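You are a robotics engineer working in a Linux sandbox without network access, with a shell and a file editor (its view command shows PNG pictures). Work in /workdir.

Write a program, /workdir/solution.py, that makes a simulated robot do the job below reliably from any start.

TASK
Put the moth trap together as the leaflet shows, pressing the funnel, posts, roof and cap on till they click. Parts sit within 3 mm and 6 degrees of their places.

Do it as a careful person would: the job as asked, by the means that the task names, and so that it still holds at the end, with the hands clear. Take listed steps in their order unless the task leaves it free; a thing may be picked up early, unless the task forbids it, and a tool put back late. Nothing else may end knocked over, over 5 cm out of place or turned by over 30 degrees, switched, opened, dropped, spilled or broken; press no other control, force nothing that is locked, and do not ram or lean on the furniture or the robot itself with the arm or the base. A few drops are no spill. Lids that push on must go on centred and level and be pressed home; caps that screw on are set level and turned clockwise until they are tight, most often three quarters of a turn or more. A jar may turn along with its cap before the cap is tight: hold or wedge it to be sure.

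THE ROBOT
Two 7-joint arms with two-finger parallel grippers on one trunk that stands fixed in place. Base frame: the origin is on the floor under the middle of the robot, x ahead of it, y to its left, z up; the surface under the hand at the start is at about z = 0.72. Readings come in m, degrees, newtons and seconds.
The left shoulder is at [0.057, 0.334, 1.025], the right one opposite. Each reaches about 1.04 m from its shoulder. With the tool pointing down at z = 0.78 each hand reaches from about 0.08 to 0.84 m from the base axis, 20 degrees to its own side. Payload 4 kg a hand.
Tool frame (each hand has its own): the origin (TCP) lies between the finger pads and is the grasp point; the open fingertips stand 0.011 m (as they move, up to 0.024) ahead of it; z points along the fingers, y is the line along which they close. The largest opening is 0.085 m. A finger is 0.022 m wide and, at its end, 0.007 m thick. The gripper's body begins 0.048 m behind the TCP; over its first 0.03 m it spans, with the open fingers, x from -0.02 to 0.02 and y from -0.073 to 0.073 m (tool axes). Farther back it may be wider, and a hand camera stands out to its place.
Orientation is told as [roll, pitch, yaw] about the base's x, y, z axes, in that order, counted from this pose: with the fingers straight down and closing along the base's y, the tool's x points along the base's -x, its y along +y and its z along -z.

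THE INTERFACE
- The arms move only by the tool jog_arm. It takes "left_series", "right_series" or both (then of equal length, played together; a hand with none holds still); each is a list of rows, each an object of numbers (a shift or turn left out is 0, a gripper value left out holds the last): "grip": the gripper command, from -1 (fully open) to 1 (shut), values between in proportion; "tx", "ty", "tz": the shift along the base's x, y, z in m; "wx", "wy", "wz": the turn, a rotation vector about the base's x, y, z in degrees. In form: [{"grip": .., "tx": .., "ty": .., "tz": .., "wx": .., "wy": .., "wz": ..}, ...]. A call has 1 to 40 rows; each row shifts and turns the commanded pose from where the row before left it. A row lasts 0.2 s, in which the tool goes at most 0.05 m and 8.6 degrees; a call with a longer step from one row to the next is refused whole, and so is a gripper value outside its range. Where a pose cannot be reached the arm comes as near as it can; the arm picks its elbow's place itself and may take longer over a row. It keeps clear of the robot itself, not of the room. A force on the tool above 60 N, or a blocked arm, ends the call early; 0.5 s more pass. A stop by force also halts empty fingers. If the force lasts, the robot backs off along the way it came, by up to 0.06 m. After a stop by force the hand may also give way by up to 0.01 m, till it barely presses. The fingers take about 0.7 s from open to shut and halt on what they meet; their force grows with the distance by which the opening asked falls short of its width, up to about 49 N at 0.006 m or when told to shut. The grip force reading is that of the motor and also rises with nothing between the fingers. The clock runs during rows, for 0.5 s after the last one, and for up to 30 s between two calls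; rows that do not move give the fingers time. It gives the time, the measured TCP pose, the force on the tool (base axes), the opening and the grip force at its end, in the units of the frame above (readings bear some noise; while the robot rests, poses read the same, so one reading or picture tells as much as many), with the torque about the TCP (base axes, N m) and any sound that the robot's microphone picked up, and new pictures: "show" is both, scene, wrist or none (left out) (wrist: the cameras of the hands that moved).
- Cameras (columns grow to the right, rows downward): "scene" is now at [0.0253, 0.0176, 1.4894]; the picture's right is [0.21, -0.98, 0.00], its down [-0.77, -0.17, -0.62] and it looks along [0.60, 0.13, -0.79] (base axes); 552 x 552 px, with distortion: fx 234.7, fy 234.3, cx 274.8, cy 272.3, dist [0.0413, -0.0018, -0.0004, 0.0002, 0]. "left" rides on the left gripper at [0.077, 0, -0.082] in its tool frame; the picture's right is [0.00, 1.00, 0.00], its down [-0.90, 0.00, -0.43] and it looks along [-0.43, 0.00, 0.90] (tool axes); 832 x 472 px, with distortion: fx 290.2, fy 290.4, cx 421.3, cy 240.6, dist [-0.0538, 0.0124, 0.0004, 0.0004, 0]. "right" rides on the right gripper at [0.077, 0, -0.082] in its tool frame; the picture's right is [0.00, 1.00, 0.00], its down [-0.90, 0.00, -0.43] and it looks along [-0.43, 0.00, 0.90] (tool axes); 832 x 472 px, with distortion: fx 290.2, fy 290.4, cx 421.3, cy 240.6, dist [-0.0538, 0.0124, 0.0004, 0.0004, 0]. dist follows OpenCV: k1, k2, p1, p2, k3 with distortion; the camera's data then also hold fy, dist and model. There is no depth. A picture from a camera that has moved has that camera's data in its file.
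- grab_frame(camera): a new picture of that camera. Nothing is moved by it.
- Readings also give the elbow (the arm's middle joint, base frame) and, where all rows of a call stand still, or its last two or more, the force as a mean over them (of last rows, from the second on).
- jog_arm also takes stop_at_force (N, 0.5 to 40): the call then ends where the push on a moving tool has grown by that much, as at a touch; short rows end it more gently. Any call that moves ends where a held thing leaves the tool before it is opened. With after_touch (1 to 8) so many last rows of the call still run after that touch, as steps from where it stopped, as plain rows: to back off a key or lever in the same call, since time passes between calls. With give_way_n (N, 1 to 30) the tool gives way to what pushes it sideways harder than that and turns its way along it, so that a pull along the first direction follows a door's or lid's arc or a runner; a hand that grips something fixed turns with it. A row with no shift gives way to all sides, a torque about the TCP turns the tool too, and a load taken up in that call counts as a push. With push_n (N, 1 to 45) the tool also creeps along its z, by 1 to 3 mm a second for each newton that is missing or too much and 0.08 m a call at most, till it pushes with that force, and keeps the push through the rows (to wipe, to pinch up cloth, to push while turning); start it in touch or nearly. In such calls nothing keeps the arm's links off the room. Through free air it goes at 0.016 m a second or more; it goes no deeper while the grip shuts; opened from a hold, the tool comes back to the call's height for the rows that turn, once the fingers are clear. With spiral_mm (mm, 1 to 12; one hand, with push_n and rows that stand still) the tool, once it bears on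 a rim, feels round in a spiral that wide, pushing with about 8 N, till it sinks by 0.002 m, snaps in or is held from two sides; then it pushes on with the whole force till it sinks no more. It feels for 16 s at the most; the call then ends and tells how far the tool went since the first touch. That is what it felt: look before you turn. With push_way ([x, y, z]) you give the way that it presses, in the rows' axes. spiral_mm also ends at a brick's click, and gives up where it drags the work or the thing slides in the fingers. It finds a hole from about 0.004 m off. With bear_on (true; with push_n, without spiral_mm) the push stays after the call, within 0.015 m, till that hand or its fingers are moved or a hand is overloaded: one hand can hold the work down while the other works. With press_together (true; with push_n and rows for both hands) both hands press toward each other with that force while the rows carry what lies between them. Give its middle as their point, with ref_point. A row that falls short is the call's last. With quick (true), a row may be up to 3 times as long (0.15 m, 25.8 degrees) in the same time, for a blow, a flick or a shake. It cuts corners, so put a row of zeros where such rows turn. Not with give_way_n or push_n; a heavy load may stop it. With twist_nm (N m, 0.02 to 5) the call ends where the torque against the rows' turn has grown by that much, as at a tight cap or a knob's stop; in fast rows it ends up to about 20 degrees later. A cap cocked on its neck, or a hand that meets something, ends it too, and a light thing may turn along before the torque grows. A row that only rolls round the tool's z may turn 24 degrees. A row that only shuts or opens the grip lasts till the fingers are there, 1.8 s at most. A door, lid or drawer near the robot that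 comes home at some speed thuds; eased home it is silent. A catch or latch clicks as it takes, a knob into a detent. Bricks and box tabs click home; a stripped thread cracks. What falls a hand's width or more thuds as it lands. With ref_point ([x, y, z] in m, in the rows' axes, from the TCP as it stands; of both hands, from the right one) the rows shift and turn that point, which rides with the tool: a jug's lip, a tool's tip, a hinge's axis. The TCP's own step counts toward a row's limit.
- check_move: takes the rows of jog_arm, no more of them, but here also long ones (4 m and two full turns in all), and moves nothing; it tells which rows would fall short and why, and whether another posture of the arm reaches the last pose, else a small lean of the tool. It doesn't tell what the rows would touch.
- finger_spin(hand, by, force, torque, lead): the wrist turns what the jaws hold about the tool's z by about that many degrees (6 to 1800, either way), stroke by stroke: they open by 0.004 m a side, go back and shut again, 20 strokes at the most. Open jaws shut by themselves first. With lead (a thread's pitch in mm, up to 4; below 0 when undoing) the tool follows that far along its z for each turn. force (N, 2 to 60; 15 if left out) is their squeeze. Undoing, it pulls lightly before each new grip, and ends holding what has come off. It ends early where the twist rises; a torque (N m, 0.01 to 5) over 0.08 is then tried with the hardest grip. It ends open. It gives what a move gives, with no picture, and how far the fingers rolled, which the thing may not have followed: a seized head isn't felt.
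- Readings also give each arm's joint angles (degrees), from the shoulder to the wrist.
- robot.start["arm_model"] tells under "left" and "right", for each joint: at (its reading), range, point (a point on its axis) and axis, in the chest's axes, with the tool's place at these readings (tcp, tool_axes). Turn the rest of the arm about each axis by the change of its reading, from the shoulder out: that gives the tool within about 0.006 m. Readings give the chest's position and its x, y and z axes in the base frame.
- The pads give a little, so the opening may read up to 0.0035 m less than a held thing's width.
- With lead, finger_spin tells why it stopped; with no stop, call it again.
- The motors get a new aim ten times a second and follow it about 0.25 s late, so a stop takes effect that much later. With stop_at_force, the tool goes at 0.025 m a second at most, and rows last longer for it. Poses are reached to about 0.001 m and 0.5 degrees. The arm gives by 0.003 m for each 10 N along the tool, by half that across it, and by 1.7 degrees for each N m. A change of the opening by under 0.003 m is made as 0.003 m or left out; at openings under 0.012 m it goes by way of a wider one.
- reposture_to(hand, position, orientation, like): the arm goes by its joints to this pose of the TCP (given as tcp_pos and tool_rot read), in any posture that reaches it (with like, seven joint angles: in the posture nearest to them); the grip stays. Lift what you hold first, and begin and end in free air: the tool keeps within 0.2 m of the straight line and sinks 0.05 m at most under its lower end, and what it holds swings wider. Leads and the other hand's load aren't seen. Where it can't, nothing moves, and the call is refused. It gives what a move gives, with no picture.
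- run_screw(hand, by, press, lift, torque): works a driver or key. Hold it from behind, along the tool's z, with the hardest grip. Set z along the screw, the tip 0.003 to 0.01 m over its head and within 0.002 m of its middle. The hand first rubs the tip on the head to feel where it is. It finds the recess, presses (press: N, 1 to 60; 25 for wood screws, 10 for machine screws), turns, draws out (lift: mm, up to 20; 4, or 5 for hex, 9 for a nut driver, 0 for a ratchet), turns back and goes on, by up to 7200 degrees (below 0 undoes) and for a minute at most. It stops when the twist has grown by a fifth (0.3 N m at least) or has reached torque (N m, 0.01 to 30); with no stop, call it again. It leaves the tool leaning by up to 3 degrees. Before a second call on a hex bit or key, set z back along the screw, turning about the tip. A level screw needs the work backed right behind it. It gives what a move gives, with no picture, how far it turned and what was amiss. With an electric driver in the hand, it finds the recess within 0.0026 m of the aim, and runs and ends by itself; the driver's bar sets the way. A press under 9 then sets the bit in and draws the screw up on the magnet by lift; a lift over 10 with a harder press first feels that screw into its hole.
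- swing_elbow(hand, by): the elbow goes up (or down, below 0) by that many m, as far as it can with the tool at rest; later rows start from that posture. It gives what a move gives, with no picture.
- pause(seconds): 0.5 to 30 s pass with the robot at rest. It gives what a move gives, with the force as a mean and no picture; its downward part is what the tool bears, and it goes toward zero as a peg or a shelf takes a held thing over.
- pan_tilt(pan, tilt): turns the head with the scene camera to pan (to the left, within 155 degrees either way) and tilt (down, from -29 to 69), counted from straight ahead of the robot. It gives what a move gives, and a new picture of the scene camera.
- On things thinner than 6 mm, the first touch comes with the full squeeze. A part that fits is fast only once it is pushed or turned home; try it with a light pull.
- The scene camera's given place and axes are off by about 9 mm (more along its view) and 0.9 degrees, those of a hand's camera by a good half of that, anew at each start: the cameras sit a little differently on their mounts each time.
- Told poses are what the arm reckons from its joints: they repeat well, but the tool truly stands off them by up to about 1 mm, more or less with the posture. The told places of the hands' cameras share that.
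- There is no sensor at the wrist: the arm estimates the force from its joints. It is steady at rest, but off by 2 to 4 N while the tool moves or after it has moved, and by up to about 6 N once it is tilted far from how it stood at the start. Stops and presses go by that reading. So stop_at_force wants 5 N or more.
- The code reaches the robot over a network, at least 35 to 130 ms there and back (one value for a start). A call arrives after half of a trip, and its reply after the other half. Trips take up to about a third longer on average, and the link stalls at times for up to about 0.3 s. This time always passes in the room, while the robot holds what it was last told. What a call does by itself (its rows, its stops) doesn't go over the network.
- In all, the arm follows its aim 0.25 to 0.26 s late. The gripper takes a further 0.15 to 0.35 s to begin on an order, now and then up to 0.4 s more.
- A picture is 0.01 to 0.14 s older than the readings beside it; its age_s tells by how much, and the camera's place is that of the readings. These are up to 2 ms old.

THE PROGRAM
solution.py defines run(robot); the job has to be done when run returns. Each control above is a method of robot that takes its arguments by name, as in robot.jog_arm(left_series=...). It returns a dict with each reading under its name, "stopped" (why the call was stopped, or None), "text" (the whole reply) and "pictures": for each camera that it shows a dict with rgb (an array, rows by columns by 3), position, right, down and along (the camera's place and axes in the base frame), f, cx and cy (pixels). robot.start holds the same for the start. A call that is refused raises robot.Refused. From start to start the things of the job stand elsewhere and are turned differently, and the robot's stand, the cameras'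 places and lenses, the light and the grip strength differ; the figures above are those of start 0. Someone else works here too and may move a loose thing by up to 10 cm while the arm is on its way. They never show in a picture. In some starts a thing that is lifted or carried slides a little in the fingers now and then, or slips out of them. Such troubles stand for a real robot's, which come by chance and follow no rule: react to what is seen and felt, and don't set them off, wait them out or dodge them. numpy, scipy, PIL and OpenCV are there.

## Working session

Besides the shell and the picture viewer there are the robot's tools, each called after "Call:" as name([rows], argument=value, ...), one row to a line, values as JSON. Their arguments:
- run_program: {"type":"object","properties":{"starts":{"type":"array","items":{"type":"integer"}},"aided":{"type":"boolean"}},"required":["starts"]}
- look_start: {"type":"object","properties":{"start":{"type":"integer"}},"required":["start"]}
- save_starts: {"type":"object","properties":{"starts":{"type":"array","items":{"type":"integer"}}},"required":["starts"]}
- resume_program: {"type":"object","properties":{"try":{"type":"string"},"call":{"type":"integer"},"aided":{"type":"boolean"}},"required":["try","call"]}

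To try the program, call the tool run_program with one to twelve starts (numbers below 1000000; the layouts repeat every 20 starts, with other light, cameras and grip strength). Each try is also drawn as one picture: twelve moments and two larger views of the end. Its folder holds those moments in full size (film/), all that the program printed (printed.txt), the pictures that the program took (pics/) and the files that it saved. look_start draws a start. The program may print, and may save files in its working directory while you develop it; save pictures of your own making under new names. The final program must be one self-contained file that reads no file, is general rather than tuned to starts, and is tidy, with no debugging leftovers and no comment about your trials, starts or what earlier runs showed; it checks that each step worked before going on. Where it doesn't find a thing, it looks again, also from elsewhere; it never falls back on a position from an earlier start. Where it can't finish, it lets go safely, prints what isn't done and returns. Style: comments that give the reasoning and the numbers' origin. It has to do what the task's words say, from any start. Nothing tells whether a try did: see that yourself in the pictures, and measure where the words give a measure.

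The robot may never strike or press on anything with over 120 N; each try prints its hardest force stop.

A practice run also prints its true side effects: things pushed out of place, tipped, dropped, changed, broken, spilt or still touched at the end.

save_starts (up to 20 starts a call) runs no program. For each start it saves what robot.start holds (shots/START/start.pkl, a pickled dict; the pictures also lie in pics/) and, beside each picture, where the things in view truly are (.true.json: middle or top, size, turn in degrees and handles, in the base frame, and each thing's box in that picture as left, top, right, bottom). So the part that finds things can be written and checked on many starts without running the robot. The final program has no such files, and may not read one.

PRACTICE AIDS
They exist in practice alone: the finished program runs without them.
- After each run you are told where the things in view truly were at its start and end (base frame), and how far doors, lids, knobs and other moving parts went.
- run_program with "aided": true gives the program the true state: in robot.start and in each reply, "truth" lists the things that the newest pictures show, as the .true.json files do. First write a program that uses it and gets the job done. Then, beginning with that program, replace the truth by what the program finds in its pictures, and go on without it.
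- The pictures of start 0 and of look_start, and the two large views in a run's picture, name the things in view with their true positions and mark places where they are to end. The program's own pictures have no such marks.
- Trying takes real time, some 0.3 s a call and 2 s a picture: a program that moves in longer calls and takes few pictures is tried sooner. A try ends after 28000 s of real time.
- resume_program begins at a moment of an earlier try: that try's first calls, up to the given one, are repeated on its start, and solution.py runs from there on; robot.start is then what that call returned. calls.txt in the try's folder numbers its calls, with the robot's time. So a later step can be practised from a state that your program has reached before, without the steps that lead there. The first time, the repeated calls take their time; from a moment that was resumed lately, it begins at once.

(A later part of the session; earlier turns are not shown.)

```bash
cd /workdir && cat src/d_find.py src/e_hand.py
```

```text
# --------------------------------------------------------------------------------- finding

# All of the table that a hand can get at.
AREA = np.stack(np.meshgrid(np.arange(0.2, 0.96, 0.01), np.arange(-0.7, 0.76, 0.01)), -1)


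def sightings(view, rests):
    """(score, thing) wherever on the table this one view suggests one of the resting poses."""
    shape = rests[0].shape
    to_hint = cv2.distanceTransform((~view.hints[shape.colour]).astype(np.uint8), cv2.DIST_L2, 3)
    found = []
    for x, y in AREA[::5, ::5].reshape(-1, 2):
        middle = rests[0].middle + (x, y, TABLE)
        pixel = view.project(middle[None])[0]
        scale = view.focal[0] / apply(inv(view.camera), middle)[2]
        if scale < 0 or (np.abs(pixel - view.size / 2) > view.size / 2).any():
            continue
        if to_hint[view.index(pixel)] > scale * (0.03 + shape.radius * (shape is BUCKET)):
            continue
        if any(score > 0.6 and norm(t.middle - middle) < 1.5 * shape.radius for score, t in found):
            continue
        reach = int(np.clip(0.032 * scale, 13, 35))     # covers the 50 mm between two places
        score, thing = max((slid(view, rest.moved(shift(x, y, TABLE)), reach) for rest in rests),
                           key=lambda result: result[0])
        if score > 0.2:
            found.append(slid(view, thing, 6))
    return found


def support(thing, views, known):
    """The thing's score in each view that ought to show a fair share of it."""
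    reach = 3 if all(view.hand.calibrated for view in views) else 9
    return {view: slid(view, thing, reach, known)[0] for view in views
            if len(Edges(view, thing, known).pixels)
            > max(30, len(Edges(view.with_nothing_hidden(), thing).pixels) / 2)}


def witnesses(scores):
    """The views that show a thing, if most do and two at least. That rules out the leaflet's
    drawings of the parts, which do not lie at the table's height."""
    agreeing = [view for view, score in scores.items() if score > 0.35]
    return agreeing if len(agreeing) > max(len(scores) / 2, 1) else []


def overlap(thing, known):
    """Whether it would take up the room of a known thing, so that it must be a mistake."""
    room = min(thing.shape.radius, thing.shape.height / 2) / 3
    return any(other.distance(thing.middle) < room for other in known)


def find(rests, views, known=()):
    """All things that rest on the table in one of these ways, the surest first."""
    guesses = sorted(((score, view, thing) for view in views for score, thing in sightings(view, rests)
                      if score > 0.35 and not overlap(thing, known)), key=lambda guess: -guess[0])
    tried, found = [], []
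    for _, view, thing in guesses:
        if (len(tried) < 60 and all(norm(thing.middle - middle) > 0.003 for middle in tried)
                and all(norm(thing.middle - other.middle) > 0.008 for other in found)):
            tried.append(thing.middle)
            if agreeing := witnesses(support(thing, views, known)):
                refit(thing, agreeing if view.hand.calibrated else [view], known)
                if thing.agreement > 0.5 and not overlap(thing, known):
                    found.append(thing)
    return distinct(found)


class Poll:
    """What some pixels of a view tell of a missing part: 1 where they have its colour, -1 where
    they have another, and 0 where they show a finger or a known thing of that colour."""

    def __init__(self, view, pixels, colour, known):
        self.eye, self.rays = view.eye, view.rays(pixels)
        self.votes = np.where(view.hints[colour][view.index(pixels)], 1, -1)
        self.votes[view.colour_at(pixels) == HIDDEN] = 0
        self.lengths = (TABLE - self.eye[2]) / np.minimum(self.rays[:, 2], -0.01)
        for thing in known:
            entries = thing.entry(self.eye, self.rays, -0.002)
            self.lengths = np.minimum(self.lengths, entries.min(1))
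            self.votes[np.isfinite(entries[:, thing.shape.solids[:, 0] == colour]).any(1)] = 0

    def votes_for(self, thing):
        return self.votes[thing.entry(self.eye, self.rays).min(1) < self.lengths].sum()


def clouds(colour, views, known):
    """The middles of the largest clouds of points, up to the trap's height, in which the views
    agree to see a colour that no known thing accounts for."""
    cells = np.array([np.insert(AREA, 2, TABLE + z, axis=2) for z in np.arange(0.005, 0.26, 0.01)])
    likely = sum(view.hints[colour][view.index(view.project(cells.reshape(-1, 3)))]
                 for view in views).reshape(cells.shape[:3]) >= 2
    points, votes = cells[likely], 0
    for view in views:
        poll = Poll(view, view.project(points), colour, known)
        in_sight = norm(points - view.eye, axis=1) < poll.lengths
        votes = votes + np.minimum(poll.votes, 2 * poll.votes) * in_sight      # a no counts double
    likely[likely] = votes >= 2
    labels, count = label(likely, np.ones((3, 3, 3)))
    groups = sorted((cells[labels == k + 1] for k in range(count)), key=len, reverse=True)
    return [group.mean(0) for group in groups[:30]]


def silhouette_fits(shape, middle, views, known):
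    """The two poses near a place, ends swapped, in which the shape covers most of its colour."""
    size = np.hypot(shape.radius, shape.height / 2)
    grid = np.mgrid[-1.4:1.4:36j, -1.4:1.4:36j].reshape(2, -1).T * size
    polls = [Poll(view, view.project(middle) + grid * view.focal / norm(middle - view.eye),
                  shape.colour, known) for view in views]

    def placed(values):     # three shifts in sizes and two tilts in steps of 60 degrees
        return Thing(shape, shape.about(middle + values[:3] * size, rotation([*values[3:] * 60, 0])))

    def loss(values):
        thing = placed(values)
        return -sum(poll.votes_for(thing) for poll in polls)

    tilts = np.mgrid[-3:3:19j, -3:3:19j].reshape(2, -1).T
    starts = sorted((np.r_[0, 0, 0, tilt] for tilt in tilts if norm(tilt) <= 3), key=loss)
    opposite = next(s for s in starts if placed(s).T[:, 2] @ placed(starts[0]).T[:, 2] < 0)
    return [placed(minimize(loss, start, method='Nelder-Mead', options={
        'initial_simplex': start + 0.2 * np.eye(6, 5), 'xatol': 0.01, 'fatol': 3}).x).T
        for start in (starts[0], opposite)]


def find_propped(shape, views, known):
    """Things of a shape in any pose, such as leaning on the bucket or lying on the rack."""
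    found = []
    for middle in clouds(shape.colour, views, known):
        for T in silhouette_fits(shape, middle, views, known):
            free = Thing(shape, T, np.repeat([0.01, 10], 3))
            adjust([free], views, (8, 5), known)
            if free.agreement > 0.3:
                refit(free, views, known)
                thing = free.reversed() if shape.two_way and free.T[2, 2] < 0 else Thing(shape, free.T)
                thing.propped = True
                # Free to take any pose, it must fit clearly better than one that rests on the table.
                thing.agreement, thing.edges_seen = free.agreement, 0.8 * free.edges_seen
                if thing.agreement > 0.6 and thing.merit > 60 and not overlap(thing, known):
                    found.append(thing)
    return found


def distinct(things):
    """Of things that are the same one seen twice, or seen in two ways, keep the best."""
    apart = []
    for thing in sorted(things, key=lambda thing: -thing.merit):
        if all(norm((thing.middle - other.middle)[:2]) > max(1.8 * thing.shape.radius, 0.02)
               for other in apart):
            apart.append(thing)
    return apart


def right_way_round(thing, views, known, earlier):
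    """A cap shows its hollow side. A post's ends look alike, so keep what was known of it."""
    if thing.shape is CAP:
        ways = [thing, thing.reversed()]
        for way in ways:
            adjust([way], views, (3, 2), known)
        return max(ways, key=lambda way: way.merit)
    if thing.shape is POST and thing.lies and any(
            old.lies and norm(old.middle - thing.middle) < 0.12 and old.T[:, 2] @ thing.T[:, 2] < 0
            for old in earlier):
        return thing.reversed()
    return thing


def find_pads(view):
    """Shift the camera on its mount until the open fingers are where it sees them."""
    hand, trials = view.hand, []
    for depth in np.arange(-0.027, 0.028, 0.003):       # it errs most along its view (task)
        hand.mount = hand.told_mount @ shift(0, 0, depth)
        score, offset = PadEdges(view).best_shift(35)
        across = -offset / view.focal * inv(hand.mount)[2, 3]
        trials.append((score, hand.mount @ shift(*across, 0)))
    hand.mount = max(trials, key=lambda trial: trial[0])[1]
    adjust([], [view], (6, 4, 2), hands=[hand])


def calibrate(hands, views):
    """Fit the cameras' mounts to the pads and to the three large parts."""
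    things = [thing for shape in (FUNNEL, ROOF, BUCKET)
              for thing in find([Thing(shape)], views)[:1]]
    adjust(things, views, (10, 6, 4, 3, 2, 2), hands=hands)
    note('calibrate', [round(float(x.agreement), 2) for x in things + hands], *[np.r_[(inv(h.told_mount) @ h.mount)[:3, 3] * 1000, rotation_vector((inv(h.told_mount) @ h.mount)[:3, :3])] for h in hands])  # DEV
    if sum(thing.agreement > 0.7 for thing in things) < 2 or min(hand.agreement for hand in hands) < 0.5:
        raise Setback('the cameras could not be checked against the parts')
    for hand in hands:
        hand.calibrated = True


def orange_columns(views, known):
    """The rack and the cage's stand, about 20 mm high: wherever most views see orange."""
    cells = np.c_[AREA.reshape(-1, 2), np.full(AREA[..., 0].size, TABLE + 0.02)]
    colours = np.array([view.colour_at(view.project(cells)) for view in views])
    orange = (colours == ORANGE).sum(0) > np.maximum((colours != HIDDEN).sum(0) / 2, 1)
    for thing in known:
        orange &= norm(cells[:, :2] - thing.middle[:2], axis=1) > thing.shape.radius + 0.005
    return np.c_[cells[orange, :2], np.tile((0.008, TABLE + 0.02), (orange.sum(), 1))]


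# ---------------------------------------------------------------------------------- moving

HOME_JOINTS = [-44, 13, -30, 93, 7, 76, 138]    # elbow up; as either arm reads them at home
OPENING = 0.024     # the jaws come down 12 mm clear of either side of a part


def hand_spheres(gap):
    """Spheres (x, y, z, radius) that fill the hand, in the tool's axes, as the other hand's camera
    sees it. The first 12 are the fingertips, and the next 8 the rest of the fingers."""
    half, tip = gap / 2, fingertip(gap)
    spheres = [(x, side * (half + 0.0035), tip - back, 0.0035)
               for x in (-0.0075, 0, 0.0075) for side in (1, -1) for back in (0.0035, 0.012)]
    for side in (1, -1):
        spheres += [(0, side * (half + out), tip - back, radius) for out, back, radius in (
            (0.007, 0.015, 0.007), (0.006, 0.028, 0.011), (0.009, 0.046, 0.014), (0.027, 0.049, 0.009))]
    spheres += [(0, y, -0.066, 0.021) for y in np.linspace(-0.055, 0.055, 6)]      # the body
    spheres += [(0, 0, z, 0.044) for z in np.arange(-0.115, -0.35, -0.04)]         # the wrist
    spheres += [(0.065, y, -0.15, 0.027) for y in (-0.025, 0.025)]                 # its housing
    spheres += [(0.05, 0, -0.11, 0.02), (0.08, 0, -0.09, 0.024)]                   # the camera
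    return np.array(spheres + [(-0.043, 0, -0.1, 0.026)])                          # a box behind it


def rim_spheres(thing):
    """Points round the rims of a thing, as spheres without size."""
    angles = np.radians(np.arange(0, 360, 30))
    points = [(x + radius * np.cos(a), y + radius * np.sin(a), z)
              for _, x, y, radius, *ends in thing.shape.solids for z in ends for a in angles]
    return np.c_[apply(thing.T, points), np.zeros(len(points))]


def beside_and_above(T, spheres, columns):
    """How far each sphere's middle is outside each column's flank, and above its top."""
    centres = apply(T, spheres[:, :3])[:, None]
    return (norm(centres[..., :2] - columns[:, :2], axis=2) - columns[:, 2],
            centres[..., 2] - columns[:, 3])


def clearance(T, spheres, columns):
    beside, above = beside_and_above(T, spheres, columns)
    return (np.hypot(np.maximum(beside, 0), np.maximum(above, 0)) - spheres[:, 3:]).min()


def raised(T, height):
    return shift(0, 0, height) @ T


def step_between(a, b):
    values = *(b[:3, 3] - a[:3, 3]), *rotation_vector(b[:3, :3] @ a[:3, :3].T)
    return dict(zip(('tx', 'ty', 'tz', 'wx', 'wy', 'wz'), map(float, values)))


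def rows_along(poses, stride):
    """Rows through the poses that start and end gently, within `stride` and 7 degrees a row."""
    poses = np.array(poses)
    turns = Rotation.from_matrix(poses[:, :3, :3])
    lengths = np.hypot(norm(np.diff(poses[:, :3, 3], axis=0), axis=1) / stride,
                       np.degrees((turns[1:] * turns[:-1].inv()).magnitude()) / 7)
    at = np.r_[0, np.cumsum(lengths + 1e-6)]
    time = np.linspace(0, 1, int(1.5 * at[-1]) + 2)
    wanted = np.minimum(time * time * (3 - 2 * time), 1) * at[-1]       # top speed 1.5 times the mean
    places = np.stack([np.interp(wanted, at, poses[:, k, 3]) for k in range(3)], 1)
    path = [pose(R, place) for R, place in zip(Slerp(at, turns)(wanted).as_matrix(), places)]
    return [step_between(a, b) for a, b in zip(path, path[1:])]


class Hand:
    """One arm with its gripper and camera."""

    def __init__(self, robot, side):
        self.robot, self.side = robot, side
        self.outward = 1 if side == 'left' else -1
        self.shoulder = np.array([0.057, 0.334 * self.outward, 1.025])
        self.home = tool_pose((0.42, 0.46 * self.outward, 1.05), 55 * self.outward)
        self.held = None        # the Thing in the fingers, in the tool's axes
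        self.taken_at = None    # the tool's pose where it could be put back
        self.least_gap = 0.0    # a smaller gap means that it is gone
        self.clicks = 0
        self.read(robot.start)
        picture = robot.start['pictures'][side]
        axes = Rotation.from_matrix(np.c_[picture['right'], picture['down'], picture['along']])
        self.mount = self.told_mount = inv(self.tool) @ pose(axes.as_matrix(), picture['position'])
        self.calibrated = False
        self.agreement = self.edges_seen = 0    # how well its pads fitted the picture

    def read(self, reply):
        angles = Rotation.from_euler('xyz', reply[self.side + '_tool_rot'], degrees=True)
        self.tool = pose(angles.as_matrix() @ DOWNWARD, reply[self.side + '_tcp_pos'])
        self.gap, self.joints = reply[self.side + '_finger_gap'], reply[self.side + '_joint angles']
        self.force = np.array(reply.get(self.side + '_mean force', reply[self.side + '_wrist_force']))
        self.listen(reply)
        if self.held and ('left the tool' in (reply['stopped'] or '') or self.gap < self.least_gap):
            self.held = None
            raise Lost('it slipped out of the fingers')
        return reply['stopped']

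    def listen(self, reply):
        self.clicks += sum(line.count('snap') + line.count('click')
                           for line in reply['text'].splitlines() if 'heard' in line)
        return reply

    def jog(self, rows, **options):
        """Play the rows; returns why they were stopped, if they were."""
        for first in range(0, len(rows), 40):
            series = {self.side + '_series': rows[first:first + 40]}
            stopped = self.read(self.robot.jog_arm(**series, **options))
            if stopped:
                return stopped

    def look(self):
        return View(self.listen(self.robot.grab_frame(camera=self.side))['pictures'][self.side], self)

    def set_gap(self, gap):
        self.jog([{'grip': float(np.clip(1 - 2 * gap / 0.085, -1, 1))}])

    def unfold(self):
        """Go home by the joints, with the elbow up and the wrist on the branch that `posture`
        assumes. If the robot finds no way there, roll the wrist to mid-range and ask again."""
        for _ in range(2):
            try:
                return self.read(self.robot.reposture_to(
                    hand=self.side, position=self.home[:3, 3].tolist(),
                    orientation=[0, 0, 55 * self.outward], like=HOME_JOINTS))
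            except self.robot.Refused:
                rolled = self.tool @ turn(z=-self.outward * self.joints[6])
                self.jog(rows_along([self.tool, rolled], 0.02))

    def go_home(self, columns):
        """The arm picks its elbow's place itself, and may drift into a posture with little room."""
        with contextlib.suppress(OutOfReach):
            if norm(self.tool[:3, 3] - self.home[:3, 3]) > 0.02:
                self.travel(self.home, columns)
        if np.abs(np.subtract(self.joints, HOME_JOINTS)).max() > 45:
            note('unfold', self.side, self.joints)  # DEV
            self.unfold()

    def posture(self, T):
        """With the elbow up: the wrist's distance from the shoulder, its bend, and its roll from
        the end stop. Upper arm 0.421, forearm 0.314 and hand 0.31 are from the arm's model."""
        pointing = T[:3, 2]
        span = T[:3, 3] - 0.3095 * pointing - self.shoulder
        reach = norm(span)
        cosine = np.clip((0.421 ** 2 + reach ** 2 - 0.314 ** 2) / (2 * 0.421 * reach), -1, 1)
        upward = unit(UP - span * span[2] / reach ** 2)
        forearm = span - 0.421 * (cosine * span / reach + np.sqrt(1 - cosine ** 2) * upward)
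        roll = self.outward * heading((-forearm @ T[:3, 0], -forearm @ T[:3, 1]))
        return reach, angle_between(forearm, pointing), (roll + 10) % 360 - 10

    def strain(self, T):
        """How awkward a pose is: 0 to about 5, or infinite near a joint's limit or a stretch."""
        reach, bend, roll = self.posture(T)
        if not (0.31 < reach < 0.724 and 12 < bend < 112 and 8 < roll < 340):
            return np.inf
        return (max(reach - 0.62, 0) / 0.05) ** 2 + ((roll - 90) / 120) ** 2 + max(30 - roll, 0) / 20

    def unwound(self, T):
        """Place, yaw and lean, with the yaw counted so that the wrist never passes its stop."""
        yaw, lean = yaw_and_lean(T)
        about = heading(T[:3, 3] - self.shoulder) + self.outward * self.posture(T)[2]
        return np.r_[T[:3, 3], about + wrapped(yaw - about), lean]

    def route(self, start, goal, spheres, columns):
        """Three legs: straight up, over all columns with 20 mm to spare, straight down."""
        ends = np.linspace(self.unwound(start), self.unwound(goal), 25)
        poses = [tool_pose(end[:3], end[3], end[4:]) for end in ends]
        lifts = np.zeros(25)
        for k, T in enumerate(poses):
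            beside, above = beside_and_above(T, spheres, columns)
            lifts[k] = np.max(0.02 + spheres[:, 3:] - above, initial=0,
                              where=beside < spheres[:, 3:] + 0.025)
        # A string pulled tight over the needed heights makes a smooth arch.
        for i, j in itertools.combinations(range(25), 2):
            lifts[i:j + 1] = np.maximum(lifts[i:j + 1], np.linspace(lifts[i], lifts[j], j - i + 1))
        arch = [raised(T, lift) for T, lift in zip(poses, lifts)]
        return [[start, arch[0]], arch, [arch[-1], goal]]

    def spheres(self, gap=None, held=None):
        held = held or self.held
        own = hand_spheres(self.gap if gap is None else gap)
        return np.r_[own, rim_spheres(held)] if held else own

    def can_follow(self, stops):
        ends = np.concatenate([np.linspace(self.unwound(a), self.unwound(b), 8)[1:]
                               for a, b in zip([self.tool, *stops], stops)])
        poses = [tool_pose(end[:3], end[3], end[4:]) for end in ends]
        rows = [step_between(a, b) for a, b in zip([self.tool, *poses], poses)]
        return 'fall short' not in self.robot.check_move(**{self.side + '_series': rows})['text']

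    def travel(self, goal, columns, floor=TABLE + CAGE.height):
        """Someone may have moved things, so as a rule keep above the tallest of the small parts."""
        legs = self.route(self.tool, goal, self.spheres(), np.r_[columns, [(0, 0, 9, floor)]])
        stride = 0.03 if self.held else 0.045
        self.follow([row for leg in legs for row in rows_along(leg, stride)], goal)

    def move(self, goal, stride=0.02):
        self.follow(rows_along([self.tool, goal], stride), goal)

    def follow(self, rows, goal):
        if stopped := self.jog(rows):
            raise Setback(stopped)
        if norm(self.tool[:3, 3] - goal[:3, 3]) > 0.01:
            raise OutOfReach(f'the {self.side} arm did not get where it was sent')

    def settle(self, goal, point):
        """The joints stick by up to 1 mm; correct until a point of the tool is within 0.25 mm."""
        self.move(goal)
        for _ in range(4):
            off = apply(goal, point) - apply(self.tool, point)
            if norm(off[:2]) < 0.00025 and norm(rotation_vector(goal[:3, :3] @ self.tool[:3, :3].T)) < 0.4:
                break
            self.jog([step_between(self.tool, goal)])

    def feel_down(self, distance):
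        """Go down until something pushes back with 6 N; less would be within the force's error."""
        count = int(distance / 0.002) + 1
        return self.jog([{'tz': -distance / count}] * count, stop_at_force=6)

    def press(self):
        """Push down harder step by step until it clicks, and ease off. The arm yields by 1 mm for
        2.4 N. Push fits take up to 45 N (task), and the robot stops by itself at 60 N. A hand that
        sinks by 6 mm bears on nothing firm, or slides along what it holds."""
        clicks, pushed, top = self.clicks, 0.0, self.tool[2, 3]
        while self.clicks == clicks and self.force[2] < 51 and top - self.tool[2, 3] < 0.006:
            step = 0.003 if self.force[2] < 40 else 0.0015
            if self.jog([{'tz': -step / 2}] * 2 + [{}] * 2):
                return
            pushed += step
            note('press', pushed * 1000, (top - self.tool[2, 3]) * 1000, self.force, self.clicks - clicks)  # DEV
        self.jog([{'tz': (pushed - (top - self.tool[2, 3])) / 4}] * 4)

    def let_go(self):
        """Open and rise straight up, until the fingers are 20 mm above what they held."""
        held, self.held = self.held.moved(self.tool), None
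        self.set_gap(self.gap + OPENING)
        lowest = apply(self.tool, self.spheres()[:, :3])[:, 2].min()
        self.move(raised(self.tool, held.columns()[:, 3].max() + 0.02 - lowest))
```

```bash
cd /workdir && cat src/f_plan.py
```

```text
# -------------------------------------------------------------------------------- planning

TABLE_TOP = [(0, 0, 9, TABLE)]      # as a column
TILTS = (0, 12, -12, 22, -22, 33, -33, 45, -45, 57, -57, 68, -68, 78, -78, 90, -90)


@dataclass
class Plan:
    """A way to bring a thing to a goal. `grasp` is the tool's pose in the thing's axes."""
    cost: float
    part: Part
    thing: Thing
    hand: Hand
    grasp: np.ndarray
    goal: np.ndarray


def workable(tool):
    """The jaws stay level, and the hand leans about their line by 60 degrees at most."""
    return abs(tool[2, 1]) < 0.2 and tool[2, 2] < -0.5


def grasps(part, thing):
    """Tool poses in the part's axes, with the grip 11 mm behind the fingertips if there is room."""
    tip = fingertip(part.width)
    corners = [(0.011, 0, tip), (-0.011, 0, tip)]
    ground = max(rim_spheres(thing)[:, 2].min() + 0.001, TABLE) if thing.propped else TABLE
    for grip, tilt in itertools.product(part.grips, TILTS):
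        grasp = grip @ turn(y=tilt) @ pose(DOWNWARD) @ shift(0, 0, 0.011 - tip)
        tool = thing.T @ raised(grasp, max(part.floor - apply(grasp, corners)[:, 2].min(), 0))
        if workable(tool):
            lowest = apply(tool, corners)[:, 2].min()
            yield inv(thing.T) @ raised(tool, max(ground + 0.0018 - lowest, 0))


def crowding(T, spheres, columns):
    """A cost that begins 25 mm from the nearest column and is infinite within 1.5 mm of it."""
    room = clearance(T, spheres, columns)
    return np.inf if room < 0.0015 else (max(0.025 - room, 0) / 0.01) ** 2


def leaflet_cost(T, spheres, x):
    """The leaflet stands behind the parts and leans back by about 20 degrees. It is taken to begin
    at x, or at 0.72 if that is farther: no part of the hand should go beyond that."""
    centres = apply(T, spheres[:, :3])
    beyond = centres[:, 0] + spheres[:, 3] - max(x, 0.72) - 0.3 * (centres[:, 2] - TABLE)
    return (max(beyond.max(), 0) / 0.01) ** 2


def effort(hand, T, rise):
    """Cost of working at a pose and at `rise` above it. An upright hand sees and aims best."""
    return hand.strain(T) + hand.strain(raised(T, rise)) + (angle_between(T[:3, 2], -UP) / 15) ** 2


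def placements(hand, part, grasp, goals, columns):
    """(cost, goal) for the goals at which this hand can put the part, the cheapest first."""
    spheres = hand_spheres(part.width + OPENING)[20:]       # the fingers belong next to the seat
    columns = np.r_[columns, TABLE_TOP]
    costs = [(effort(hand, tool, part.depth + 0.025), tool, goal)
             for goal in goals if workable(tool := goal @ grasp)]
    costs = [(cost + crowding(tool, spheres, columns) + leaflet_cost(tool, spheres, goal[0, 3]), goal)
             for cost, tool, goal in costs if cost < np.inf]
    return sorted((entry for entry in costs if entry[0] < np.inf), key=lambda entry: entry[0])


def plans(hands, part, thing, goals, columns):
    """The ways to take the thing and put it at one of the goals, from the easiest 60 grasps."""
    spheres = hand_spheres(part.width + OPENING)
    picks = []
    for grasp in grasps(part, thing):
        tool = thing.T @ grasp
        body = apply(tool, spheres[20:, :3])
        if (np.minimum(thing.distance(body), body[:, 2] - TABLE) - spheres[20:, 3]).min() > 0.005:
            cost = (crowding(tool, spheres, columns)
                    + leaflet_cost(tool, spheres, thing.middle[0] + part.shape.radius + 0.025))
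            picks += [(cost + effort(hand, tool, 0.08), hand, grasp) for hand in hands]
    found = []
    for cost, hand, grasp in sorted(picks, key=lambda pick: pick[0]):
        if cost < np.inf and len(found) < 60:
            found += [Plan(cost + more, part, thing, hand, grasp, goal)
                      for more, goal in placements(hand, part, grasp, goals, columns)[:1]]
    return found


def room_at(spot, columns):
    return (norm(columns[:, :2] - spot[:2], axis=1) - columns[:, 2]).min()


def spots(x_range, y_range):
    return [np.array([x, y, TABLE]) for x in np.arange(*x_range, 0.01) for y in np.arange(*y_range, 0.01)]


def open_spots(columns, shape):
    """The most open places to the right of, before and to the left of the robot, if there is room
    for the shape to stand or lie."""
    best = [max(spots((0.42, 0.62), (y - 0.13, y + 0.13)), key=lambda spot: room_at(spot, columns))
            for y in (-0.26, 0, 0.26)]
    return [spot for spot in best
            if room_at(spot, columns) > max(shape.radius, shape.height / 2) + 0.015]


def stretch(hands, spot):
    """How far the farther shoulder is. Up to 0.6 m, both hands can stand upright over the cap."""
    return max(norm(spot[:2] - hand.shoulder[:2]) for hand in hands)


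def working_spot(hands, trap, columns):
    """A free place for the trap that is within easy reach of both arms."""
    def cost(spot):
        room = room_at(spot, columns) - BUCKET.radius
        return ((max(0.07 - room, 0) / 0.015) ** 2 + (max(stretch(hands, spot) - 0.53, 0) / 0.025) ** 2
                + norm(spot - trap.T[:3, 3]) / 0.2)

    free = [spot for spot in spots((0.38, 0.6), (-0.16, 0.17))
            if room_at(spot, columns) > BUCKET.radius + 0.025]
    if not free:
        raise Setback('there is no room for the trap')
    return min(free, key=cost)
```

```bash
cd /workdir && cat src/g_job.py
```

```text
# --------------------------------------------------------------------------------- the job

# x, y, z and yaw of the left hand for looking over the table; the right hand mirrors them. The
# quarter turn between them tells the camera's offset on the hand from the places of the parts.
VIEWPOINTS = np.array([(0.42, 0.22, 1.08, 10), (0.60, 0.20, 1.04, 15),
                       (0.55, -0.02, 1.04, 90), (0.55, 0.20, 1.04, 100)])
OTHER_VIEWPOINTS = np.array([(0, 0, 0, 0), (-0.03, 0.1, 0, 20), (-0.09, -0.04, 0.02, 35)])
# While one hand holds a part, the other looks only for the trap, which stands near the middle.
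TRAP_VIEWPOINTS = np.array([(0.38, 0.12, 1.1, 10), (0.5, 0.03, 1.08, 0), (0.36, -0.08, 1.1, 0)])
# An opening takes a part that is up to about 1 mm off. Where it does not, the part is tapped round
# the aim, in three rounds with a fresh measure each: mm along and across the camera's view.
NUDGES = ([(0, 0), (1.2, 0), (-1.2, 0)], [(0, 0), (0, 1.2), (0, -1.2)],
          [(1.3, 1.3), (-1.3, -1.3), (1.3, -1.3), (-1.3, 1.3)])
ATTEMPTS = 10


class Job:
    def __init__(self, robot):
        self.robot = robot
        self.hands = [Hand(robot, side) for side in ('left', 'right')]
        bucket, *self.todo = parts_in_order()
        self.fitted = [bucket]
        self.built = BUCKET         # the shape of the fitted parts
        self.trap = None            # those as a Thing, with the next part if it sits on them
        self.loose = {}             # for each shape, the Things of it on the table
        self.blocks = np.zeros((0, 4))
        self.surveys = 0
        self.may_be_upside_down = False

    # What is where

    def things(self, without=None):
        known = [None if self.holds_trap else self.trap, *itertools.chain(*self.loose.values())]
        return [thing for thing in known if thing and thing is not without]

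    def columns(self, without=None):
        return np.concatenate([self.blocks] + [thing.columns() for thing in self.things(without)])

    @property
    def holder(self):
        return next((hand for hand in self.hands if hand.held), None)

    @property
    def holds_trap(self):
        return self.holder and self.holder.held.shape is self.built

    @property
    def next_is_on(self):
        return self.trap.shape is not self.built

    def make_way(self, hand):
        for other in self.hands:
            if other is not hand:
                other.go_home(self.columns())

    def travel(self, hand, goal, **options):
        self.make_way(hand)
        hand.travel(goal, self.columns(), **options)

    def survey(self):
        """Look over the table with the empty hands, from other places each time."""
        points = VIEWPOINTS + OTHER_VIEWPOINTS[self.surveys % len(OTHER_VIEWPOINTS)]
        self.surveys += 1
        views = []
        for hand in self.hands:
            if not hand.held:
                self.make_way(None)
                for k, (x, y, z, yaw) in enumerate(TRAP_VIEWPOINTS if self.holder else points):
                    self.travel(hand, tool_pose((x, y * hand.outward, z), yaw * hand.outward))
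                    if k == 0 and not hand.calibrated:
                        hand.set_gap(0.085)
                        find_pads(hand.look())
                    elif hand.gap > 0.003:
                        hand.set_gap(0)         # shut fingers hide least
                    views.append(hand.look())
        if not self.hands[0].calibrated:
            calibrate(self.hands, views)
        self.find_trap(views)
        if not self.holder:
            self.find_loose(views)
            self.blocks = orange_columns(views, self.things())

    def find_trap(self, views):
        """The next part may be on it already, if it was let go or fell just over its seat."""
        part = self.todo[0]
        grown = self.built.joined(part.shape, part.seat)
        # The three sockets look alike, so search from the turn that it had last.
        last = turn(z=heading(self.trap.T[:, 0]) if self.trap else 0)
        found = distinct(find([Thing(self.built, last)], views) + find([Thing(grown, last)], views))
        if not found:
            raise Setback('the bucket is not to be seen')
        trap = self.trap = found[0]
        trap.shape = grown if not self.holder and self.sits(part, views) else self.built
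        note('found trap', trap.T[:3, 3] * 1000, heading(trap.T[:, 0]), trap.agreement, 'next is on', self.next_is_on)  # DEV

    def find_loose(self, views):
        earlier, self.loose = self.loose, {}
        missing = self.todo[1:] if self.next_is_on else self.todo
        for part in sorted(missing, key=lambda part: -part.shape.radius):
            if part.shape not in self.loose:
                wanted = sum(other.shape is part.shape for other in missing)
                found = find([part.upright or Thing(part.shape)], views, self.things())
                if part.fallen and (self.surveys > 1 or len(found) < wanted):
                    found = distinct(found + find(part.fallen, views, self.things()))
                sure = [thing for thing in found if thing.agreement > 0.78]
                if self.surveys > 1 and len(sure) < wanted:
                    found = distinct(found + find_propped(part.shape, views, self.things() + sure))
                self.loose[part.shape] = [
                    right_way_round(thing, views, self.things(), earlier.get(part.shape, []))
                    for thing in found[:wanted]]
                note('found', part.name, *[np.r_[t.middle * 1000, t.T[2, 2], t.agreement, t.merit, t.propped] for t in self.loose[part.shape]])  # DEV

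    def follow(self, thing, view, behind=()):
        """Bring a thing's pose up to date from a close view; it must still be about where it was."""
        before = thing.middle  # DEV
        thing.T = slid(view, thing, 20, behind)[1].T
        refit(thing, [view], behind)
        note('follow', thing.middle * 1000, (thing.middle - before) * 1000, thing.agreement, thing.edges_seen)  # DEV
        if thing.agreement < 0.45 or thing.edges_seen < 25:
            raise Setback('it is not where it was')
        return view

    # Taking and setting down

    def plans(self, part, things, goals):
        return [plan for thing in things
                for plan in plans(self.hands, part, thing, goals, self.columns(thing))]

    def choose(self, options):
        """The cheapest plan that the arm can really follow."""
        for plan in sorted(options, key=lambda plan: plan.cost)[:30]:
            self.make_way(plan.hand)
            pick, place = plan.thing.T @ plan.grasp, plan.goal @ plan.grasp
            if plan.hand.can_follow([raised(pick, 0.08), pick, raised(pick, 0.08),
                                     raised(place, plan.part.depth + 0.025), place]):
                note('plan', plan.part.name, plan.hand.side, plan.cost, plan.hand.unwound(pick), plan.hand.unwound(place))  # DEV
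                return plan
            note('cannot follow', plan.hand.side, plan.cost, LAST['text'][:150])  # DEV

    def take(self, plan):
        if plan is None:
            raise Setback('no hand can get at it')
        part, thing, hand, grasp = plan.part, plan.thing, plan.hand, plan.grasp
        hand.set_gap(part.width + OPENING)
        lowest = apply(thing.T @ grasp, hand_spheres(part.width)[:12, :3])[:, 2].min()
        clear = thing.columns()[:, 3].max() + 0.01 - lowest
        self.travel(hand, raised(thing.T @ grasp, 0.08))
        far = self.follow(thing, hand.look(), self.things(thing))
        hand.move(raised(thing.T @ grasp, clear))
        near = self.follow(thing, hand.look(), self.things(thing))
        adjust([thing], [far, near], behind=self.things(thing))
        tool = thing.T @ grasp
        hand.settle(raised(tool, clear), (0, 0, 0))
        hand.feel_down(hand.tool[2, 3] - tool[2, 3])
        if hand.tool[2, 3] > tool[2, 3] + 0.003:
            raise Setback('the fingers met something on their way down')
        hand.set_gap(0)
        note('gripped', hand.gap * 1000, (hand.tool[:3, 3] - tool[:3, 3]) * 1000)  # DEV
        if abs(hand.gap - part.width) > 0.0035:
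            hand.set_gap(part.width + OPENING)
            raise Setback('the fingers did not close on it properly')
        # The jaws have centred it and lined it up. Only the arm's miss along them is left, and
        # that is known better than a picture of a small part could tell it.
        miss = inv(hand.tool) @ tool
        held = shift(*miss[:3, 3] * (1, 0, 1)) @ turn(y=rotation_vector(miss[:3, :3])[1]) @ inv(grasp)
        grip = min((apply(held, grip[:3, 3]) for grip in part.grips), key=norm)
        pivot = shift(*grip) @ turn(y=np.degrees(np.arctan2(-held[0, 2], -held[2, 2])))
        hand.held = Thing(part.shape, held, (0.0004, 0.0004, 0.002, 0.5, 0.4, 1.5), pivot)
        hand.least_gap, hand.taken_at = hand.gap - 0.003, hand.tool
        if thing is not self.trap:
            self.loose[part.shape].remove(thing)
            self.draw_clear(hand, thing)
        return hand

    def overhung(self, thing, margin):
        """Whether a thing is within a margin of the room under the funnel and the roof, which
        overhang the bucket's foot by up to 20 mm."""
        return (thing.middle[2] < TABLE + BUCKET.height
                and clearance(np.eye(4), rim_spheres(thing), self.trap.columns()) < margin)

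    def draw_clear(self, hand, thing):
        """A part from under the overhang would lift the trap if it went straight up."""
        if self.overhung(thing, 0.008):
            away = shift(*unit((thing.middle - self.trap.middle) * (1, 1, 0)) * 0.028)
            hand.taken_at = away @ hand.tool
            hand.move(raised(hand.taken_at, 0.022), stride=0.005)

    def set_down(self, hand, tool, **options):
        self.travel(hand, raised(tool, 0.02), **options)
        hand.feel_down(0.025)
        hand.let_go()

    def handle(self):
        """The trap as a part to be carried: by the roof's hub, a free boss or the bucket's wall."""
        top = next(part for part in reversed(self.fitted) if part.shape.radius > 0.05)
        grips = [shift(*top.seat) @ grip for grip in top.grips]
        if top.shape is FUNNEL:
            grips = [grip for grip in grips if self.built.distance(grip[:3, 3] + UP * 0.02) > 0.005]
        return replace(top, shape=self.built, grips=grips, floor=top.floor + top.seat[2])

    def move_trap(self):
        """Carry the trap to where both arms reach it and nothing is in their way."""
        spot = working_spot(self.hands, self.trap, self.columns(self.trap))
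        turns = [heading(self.trap.T[:, 0])] if self.built.keyed else range(0, 360, 20)
        goals = [shift(*spot) @ turn(z=yaw) for yaw in turns]
        plan = self.choose(self.plans(self.handle(), [self.trap], goals))
        hand = self.take(plan)
        self.set_down(hand, plan.goal @ inv(hand.held.T), floor=TABLE)
        self.trap = Thing(self.built, plan.goal)
        self.follow(self.trap, hand.look())

    def bring_bucket_near(self):
        if stretch(self.hands, self.trap.middle) > 0.6:
            self.move_trap()

    def lay_out(self, part, thing):
        """Set a part down in the open, so that a hand can take it from there to its seat. Taken
        with a lean and set down with the opposite one, it makes a quarter turn."""
        def cost(laid):
            return min((plan.cost for plan in self.plans(part, [laid], self.seats(part))), default=99)

        goals = []
        for rest in [Thing(part.shape)] * (part.upright is None) + list(part.fallen[:1]):
            ways = [rest.moved(shift(*spot) @ turn(z=yaw)) for yaw in range(0, 360, 30)
                    for spot in open_spots(self.columns(thing), part.shape)]
            goals += [laid.T @ turn(z=roll)
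                      for laid in sorted(ways, key=cost)[:8] for roll in range(0, 360, 15)]
        plan = self.choose(self.plans(part, [thing], goals)) or self.choose(
            self.plans(part.held_otherwise(), [thing], goals))
        if plan is None and self.overhung(thing, 0.06):
            self.move_trap()
            raise Setback('it was too near the trap, which has now been moved')
        hand = self.take(plan)
        hand.taken_at = plan.goal @ inv(hand.held.T)
        self.put_back()
        self.loose[part.shape].append(Thing(part.shape, plan.goal))

    # Fitting

    def seats(self, part):
        """The poses in which the part may sit. Only the roof's holes tie its turn to the trap's."""
        turns = range(0, 360, 120 if part.shape is ROOF else 15)
        return [self.trap.T @ shift(*part.seat) @ turn(z=yaw) for yaw in turns]

    def measure(self, hand):
        """Fit the trap and the held part to one picture, so that the camera's errors cancel."""
        view = hand.look()
        held = hand.held.moved(hand.tool)
        before = self.trap.middle  # DEV
        held.T = searched(held, [view], SLIDE, np.arange(-4, 13) / 1000)
        if held.shape.keyed:
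            # Round grips are really many-sided; the jaws turn them until they bear on two flats.
            held.T = searched(held, [view], TURN, range(-12, 13))
        self.trap.T = slid(view, self.trap, 20, [held])[1].T
        refit(self.trap, [view], [held])
        adjust([self.trap, held], [view], (6, 4, 2.5, 2))
        d = inv(hand.held.pivot) @ inv(hand.tool) @ held.T @ inv(hand.held.T) @ hand.held.pivot  # DEV
        note('measure trap', self.trap.T[:3, 3] * 1000, (self.trap.middle - before) * 1000, heading(self.trap.T[:, 0]), self.trap.agreement, self.trap.edges_seen, 'held', d[:3, 3] * 1000, rotation_vector(d[:3, :3]), held.agreement, held.edges_seen)  # DEV
        if self.trap.agreement < 0.5 or self.trap.edges_seen < 80:
            raise Setback('the trap is not where it was')
        if held.agreement < 0.4:
            hand.held.doubt *= 4
            raise Setback('it has shifted in the fingers')
        return inv(hand.tool) @ held.T

    def side_view(self, hand, hover):
        """A wide part hides the trap under it. Find a pose beside it that shows most of the trap."""
        view, best = hand.look(), (0, hover)
        for yaw in range(0, 360, 30):
            view.tool = shift(*rotation([0, 0, yaw])[:, 0] * 0.13) @ hover
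            cost = hand.strain(view.tool) + leaflet_cost(view.tool, hand.spheres(), 0)
            shown = len(Edges(view, self.trap, [hand.held.moved(view.tool)]).pixels)
            best = max(best, (shown / (10 + cost), view.tool), key=lambda entry: entry[0])
        return best[1]

    def skirt_funnel(self, hand, hover):
        """Whatever falls into the funnel is lost in the bucket, so a post goes round the outside."""
        out = (hover[:3, 3] - self.trap.middle) * (1, 1, 0)
        sweep = wrapped(heading(hand.tool[:3, 3] - self.trap.middle) - heading(out))
        for angle in np.sign(sweep) * np.arange(45, abs(sweep), 45)[::-1]:
            stop = shift(*rotation([0, 0, angle]) @ unit(out) * (FUNNEL.radius + 0.025) - out) @ hover
            if hand.strain(raised(stop, 0.05)) < np.inf:
                self.travel(hand, stop)

    def insert(self, hand, part, goal):
        seat = inv(self.trap.T) @ goal
        held = hand.held.T

        def aim(height):
            self.trap.level()
            return raised(self.trap.T @ seat, height) @ inv(held)

        wide = part.shape.radius > 0.05
        hover = part.depth + 0.02
        if part.shape is POST:
            self.skirt_funnel(hand, aim(hover))
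        for nudges in NUDGES:
            self.travel(hand, self.side_view(hand, aim(hover)) if wide else aim(hover))
            held = self.measure(hand)
            if wide:
                self.travel(hand, aim(hover))
            else:
                # From this close the part's tip merges with the dark opening: fit only the trap.
                hand.move(aim(part.depth + 0.008))
                self.follow(self.trap, hand.look(), [Thing(part.shape, hand.tool @ held)])
            for nudge in nudges:
                aside = shift(*turn(z=yaw_and_lean(hand.tool)[0])[:3, :2] @ nudge / 1000)
                hand.settle(aside @ aim(part.depth + 0.003), held[:3, 3])
                touched = hand.feel_down(part.depth + 0.01)
                proud = hand.tool[2, 3] - aim(0)[2, 3]
                note('down', proud * 1000, (apply(hand.tool, held[:3, 3]) - apply(aim(0), held[:3, 3])) * 1000, hand.force, nudge)  # DEV
                if touched and proud < min(0.55 * part.depth, 0.006):
                    return
                hand.move(raised(hand.tool, part.depth + 0.003 - proud), stride=0.01)
        hand.held.doubt *= 4        # it may have turned in the fingers: let the pictures decide
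        raise Setback('it did not go into its place')

    def pick_up(self, part):
        """Take the part in a grasp that suits its seat. One that is propped up, or that no such
        grasp can get at, is laid out first."""
        things = self.loose.get(part.shape)
        if not things:
            raise Setback('it is not to be seen')
        plan = self.choose(self.plans(part, [t for t in things if not t.propped], self.seats(part)))
        if plan is None:
            self.lay_out(part, max(things, key=lambda thing: (thing.propped, thing.lies)))
            plan = self.choose(self.plans(part, things[-1:], self.seats(part)))
        hand = self.take(plan)
        self.may_be_upside_down = plan.thing.lies and part.shape is POST
        return hand, plan.goal

    def put_on(self, part):
        """Take the part, unless it is held already, set it into its seat and let go of it."""
        if hand := self.holder:
            options = placements(hand, part, inv(hand.held.T), self.seats(part), self.columns())
            if not options:
                raise Setback('the hand cannot reach its place')
            goal = options[0][1]
        else:
            hand, goal = self.pick_up(part)
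        self.count_clicks_anew()
        self.insert(hand, part, goal)
        if part.shape is FUNNEL:
            # From now on the sockets tell the trap's turn. Pressed at its boss, the funnel would tip.
            self.trap.T = shift(*self.trap.T[:3, 3]) @ turn(z=heading(hand.tool @ hand.held.T[:, 0]))
        elif part.clicks and not self.clicked and angle_between(hand.tool[:3, 2], -UP) < 25:
            hand.press()        # a hand that leans more would give way sideways
        hand.let_go()
        self.trap.shape = self.built.joined(part.shape, part.seat)
        return hand

    def go_over(self, part):
        """Hold a hand 20 mm over the part in the trap, its fingers set for pressing on it. Their
        six turns all pass between the funnel's bosses. If it has to lean, it presses near the
        low edge of its tips."""
        gap, height = part.face
        spot = apply(self.trap.T, part.seat) + UP * (height + 0.02)
        tools = [tool_pose(spot, heading(self.trap.T[:, 0]) + yaw) @ turn(y=tilt)
                 @ shift(0.006 * np.sign(tilt), 0, -fingertip(gap))
                 for yaw in range(0, 360, 60) for tilt in TILTS[:7]]
        options = sorted(((effort(hand, tool, 0.03) + norm(hand.tool[:3, 3] - spot) / 0.3, hand, tool)
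                          for hand in self.hands for tool in tools), key=lambda option: option[0])
        for _, hand, tool in options[:20]:
            self.make_way(hand)
            if hand.can_follow([raised(tool, 0.03), raised(tool, -0.03)]):
                self.travel(hand, raised(tool, 0.02))
                hand.set_gap(gap)
                self.follow(self.trap, hand.look())
                hand.move(shift(*apply(self.trap.T, part.seat)[:2] - spot[:2], 0) @ tool)
                return hand
        raise Setback('no hand can get over it')

    def sits(self, part, views):
        """Whether the part shows within the task's 3 mm and 6 degrees of its place."""
        seat, under = self.trap.T @ shift(*part.seat), [Thing(self.built, self.trap.T)]
        placed = Thing(part.shape, seat, (0.002, 0.002, 0.002, 3, 3, 3))
        if len(views) > 1:      # one view cannot tell a part that stands proud
            placed.T = searched(placed, views, SLIDE, np.arange(0, 16, 2) / 1000, under)
        adjust([placed], views, behind=under)
        off = norm(placed.middle - Thing(part.shape, seat).middle)
        note('sits', off * 1000, angle_between(placed.T[:3, 2], UP), placed.agreement, placed.edges_seen, 'clicked', self.clicked)  # DEV
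        # Few of a post's edges may show against a dark or green ground, but none of an absent one.
        return placed.agreement > 0.3 and off < 0.003 and angle_between(placed.T[:3, 2], UP) < 6

    def inspect(self, hand, part):
        if not self.sits(part, [self.follow(self.trap, hand.look())]):
            raise Setback('it does not sit in its place')

    def count_clicks_anew(self):
        for hand in self.hands:
            hand.clicks = 0

    @property
    def clicked(self):
        return any(hand.clicks for hand in self.hands)

    def turn_over(self, part):
        """A post's ends look alike, but only one of them clicks into the funnel."""
        post = Thing(POST, self.trap.T @ shift(*part.seat)).reversed()
        self.trap.shape = self.built
        self.loose[POST].append(post)
        self.lay_out(part, post)

    def fit_next(self):
        part = self.todo[0]
        hand = self.go_over(part) if self.next_is_on else self.put_on(part)
        self.inspect(hand, part)
        if part.clicks and not self.clicked:
            hand = self.go_over(part)
            top = hand.tool[2, 3]
            hand.feel_down(0.026)
            if top - hand.tool[2, 3] > 0.015:       # pressed while it stands proud, it shoots off
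                hand.press()
            hand.move(raised(hand.tool, 0.04))
            self.inspect(hand, part)
            if not self.clicked:
                if self.may_be_upside_down:
                    self.turn_over(part)
                raise Setback('it did not click')
        self.built = self.trap.shape
        self.fitted.append(self.todo.pop(0))
        self.count_clicks_anew()

    # Keeping at it

    def put_back(self):
        if hand := self.holder:
            self.set_down(hand, hand.taken_at)

    def persist(self, name, step, look_first=False):
        """Try a step, each time after a fresh look. A held part is kept through one setback;
        after the second it goes back, to be taken anew."""
        kept, patience = None, ATTEMPTS
        while patience > 0:
            try:
                held = self.holder and self.holder.held
                if held and (held is kept or self.holds_trap):
                    self.put_back()
                kept = held
                if look_first:
                    self.survey()
                step()
                return True
            except (Setback, self.robot.Refused) as why:
                print(f'{name}: {why}')
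                note('SETBACK', name, why)  # DEV
                # A slip is bad luck rather than a sign that the step cannot be done.
                patience -= 0.4 if isinstance(why, Lost) else 1
                look_first = True
        return False

    def assemble(self):
        for hand in self.hands:
            hand.unfold()
        # If the bucket cannot be moved, the hands may still reach it where it stands.
        look_first = not self.persist('bucket', self.bring_bucket_near, look_first=True)
        while self.todo and self.persist(self.todo[0].name, self.fit_next, look_first):
            look_first = False

    def withdraw(self):
        for step in (self.put_back, lambda: self.make_way(None)):
            try:
                step()
            except (Setback, self.robot.Refused) as why:
                print(f'Withdrawing: {why}')


def run(robot):
    job = Job(robot)
    try:
        job.assemble()
    finally:
        job.withdraw()
        print('Not fitted: ' + ', '.join(part.name for part in job.todo) if job.todo
              else 'The moth trap is put together.')
```

```bash
cd /workdir && sed -n 14,42p src/c_vision.py; cat dev/sub.py; cat dev/build.sh; cat dev/replay.py; cat dev/zfit.py; ls; ls runs | tail -20
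```

```text
class View:
    """A picture from a hand's camera, with the tool's pose at which it was taken."""

    def __init__(self, picture, hand):
        self.hand, self.tool, self.gap = hand, hand.tool, hand.gap
        self.focal = np.array([picture['f'], picture['fy']])
        self.centre, self.lens = np.array([picture['cx'], picture['cy']]), picture['dist']
        rgb = picture['rgb'].astype(np.float32)
        self.size = np.array(rgb.shape[1::-1])
        # The table fills most of any picture: making it mid grey takes out the colour cast.
        pale = (rgb.max(2) > 50) & (rgb.min(2) > 0.6 * rgb.max(2))
        rgb = cv2.GaussianBlur(rgb * (128 / np.median(rgb[pale], 0)), (0, 0), 0.6)
        self.mixes = np.moveaxis(rgb @ MIXES.T, 2, 0).copy()
        hue, saturation, value = cv2.split(cv2.cvtColor(rgb, cv2.COLOR_RGB2HSV))
        self.colours = np.full(hue.shape, WHITE, np.uint8)
        self.colours[(saturation > 0.22) & (hue > 20) & (hue < 65)] = ORANGE
        self.colours[(saturation > 0.3) & (hue > 50 - 14 * saturation) & (hue < 70)] = YELLOW
        # Glossy green mirrors the yellow and orange around it, which turns its dark flanks olive.
        self.colours[(saturation > 0.2) & (hue >= np.where(value < 60, 55, 70)) & (hue < 170)] = GREEN
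        self.colours[value < 15] = GREEN        # the only part that shade turns this dark
        self.hide_fingers()
        # The pixels that hint at a part of each colour. White has to stand out from the table.
        self.hints = [self.colours == colour for colour in (YELLOW, GREEN, WHITE)]
        self.hints[WHITE] &= cv2.morphologyEx(self.mixes[BRIGHTNESS], cv2.MORPH_TOPHAT,
                                              np.ones((45, 45))) > 30

    @property
def sub(f,a,b):
    f='/workdir/src/'+f; s=open(f).read(); assert s.count(a)==1,(f,s.count(a),a); open(f,'w').write(s.replace(a,b))
def between(f,a,b,new):
    f='/workdir/src/'+f; s=open(f).read(); assert s.count(a)==1,(f,s.count(a),a); i=s.index(a); j=s.index(b,i) if b else len(s); open(f,'w').write(s[:i]+new+s[j:])
#!/bin/bash
# build.sh [extra files]: development build; build.sh -f: final build (lines ending in '# DEV' dropped)
cd /workdir
if [ "$1" = "-f" ]; then cat src/*.py | grep -v '# DEV$' | sed -e :a -e '/^\n*$/{$d;N;ba' -e '}' > solution.py
else cat src/*.py "$@" dev/dbg.py > solution.py; fi
python -m py_compile solution.py && wc -l solution.py
"""replay.py RUN [-q] [call,call..]: replay a logged run through the current sources (or the run's own with -o);
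stops when the calls diverge in kind; draws the last fit made at each given call"""
exec(open('/workdir/dev/off.py').read())
class End(BaseException): pass
class Fake:
    class Refused(Exception): pass
    def __init__(s,L): s.L=L; s.start=L[0][2]; s.i=0
    def __getattr__(s,name):
        def call(**kw):
            global LAST
            fix=lambda kw: any(k.endswith('series') and len(v)==1 and 'tx' in v[0] for k,v in kw.items())
            nxt=lambda: s.i+1<len(s.L) and fix(s.L[s.i+1][1])
            if fix(kw) and not nxt(): return LAST
            while not fix(kw) and nxt(): s.i+=1
            s.i+=1
            if s.i>=len(s.L) or s.L[s.i][0]!=name: raise End(s.i,name)
            LAST=s.L[s.i][2]
            if 'refused' in LAST: raise s.Refused(LAST['refused'])
            return LAST
        return call
FITS={}; VIEWS={}
def replay(name,quiet=True,own=False,until=10**6):
    global R,note,adjust
    if own:
        src=open(glob.glob('/workdir/runs/%s*/solution.py'%name)[0]).read().split('# ---- development wrapper')[0]
        exec(compile(src,'own','exec'),globals())
    R=Fake(load(name)[:until]); _n=note; _a=adjust; _i=View.__init__
    def note(*a):
        if not quiet: _n(R.i+1,*a)
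    def init(s,p,h): _i(s,p,h); s.rgb=p['rgb']; s.call=R.i; s.truth=R.L[R.i][2].get('truth'); s.gap=h.gap; VIEWS[R.i]=s
    def adjust(things,views,*a,**k):
        before=[copy.copy(t) for t in things]
        _a(things,views,*a,**k); FITS.setdefault(R.i,[]).append(([copy.copy(t) for t in things],list(views),before,[copy.copy(t) for t in k.get('behind',())]))
    View.__init__=init
    try: run(R)
    except End as e: print('end of log',e.__context__ or e)
    finally: note=_n; adjust=_a; View.__init__=_i
if __name__=='__main__':
    args=[a for a in sys.argv[1:] if a[0]!='-']
    calls=[int(c) for c in args[1].split(',')] if len(args)>1 else []
    replay(args[0],'-q' in sys.argv,'-o' in sys.argv,max(calls)+1 if calls else 10**6)
    ims=[]
    for c in calls:
        c=max(k for k in VIEWS if k<=c)
        things=FITS[c][-1][0] if c in FITS else []
        ims.append(draw(VIEWS[c],things,(200,20,640,400) if '-w' not in sys.argv else None,1.4 if '-w' not in sys.argv else 1,gamma=.8))
    if ims: sheet(ims,3 if '-w' not in sys.argv else 2)
"""zfit.py RUN:call[,call..] ...: zoomed overlay of the smallest thing last fitted at these calls (-o own sources)"""
import sys
argv=sys.argv[1:]; sys.argv=['x']; __name__='z'
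exec(open('/workdir/dev/replay.py').read())
ims=[]
for a in [a for a in argv if a[0]!='-']:
    r,cs=a.split(':'); cs=[int(c) for c in cs.split(',')]; FITS.clear(); VIEWS.clear()
    replay(r,True,'-o' in argv,max(cs)+1)
    for c in cs:
        c=max(k for k in VIEWS if k<=c); v=VIEWS[c]; things,_,_,behind=FITS[c][-1]
        t=min(things,key=lambda t:t.shape.radius); p=v.project(apply(t.T,[[0,0,0],[0,0,t.shape.height]])); m=p.mean(0).astype(int); h=int(max(np.abs(p-m).max()+15,40))
        ims.append(draw(v,things+behind,tuple(np.r_[m-h,m+h]),400/(2*h),gamma=.6))
        if '-r' in argv: ims.append(draw(v,[],tuple(np.r_[m-h,m+h]),400/(2*h),mask=False,gamma=.6))
sheet(ims,4)
__pycache__
dev
pics
runs
shots
solution.py
src
start0
tab.py
tab.txt
032_start107
032_start108
032_start109
032_start110
032_start111
032_start112
032_start113
033_start110
034_start110
035_start113
036_start110
036_start113
036_start114
036_start115
036_start116
036_start117
036_start118
036_start119
036_start120
036_start121
```

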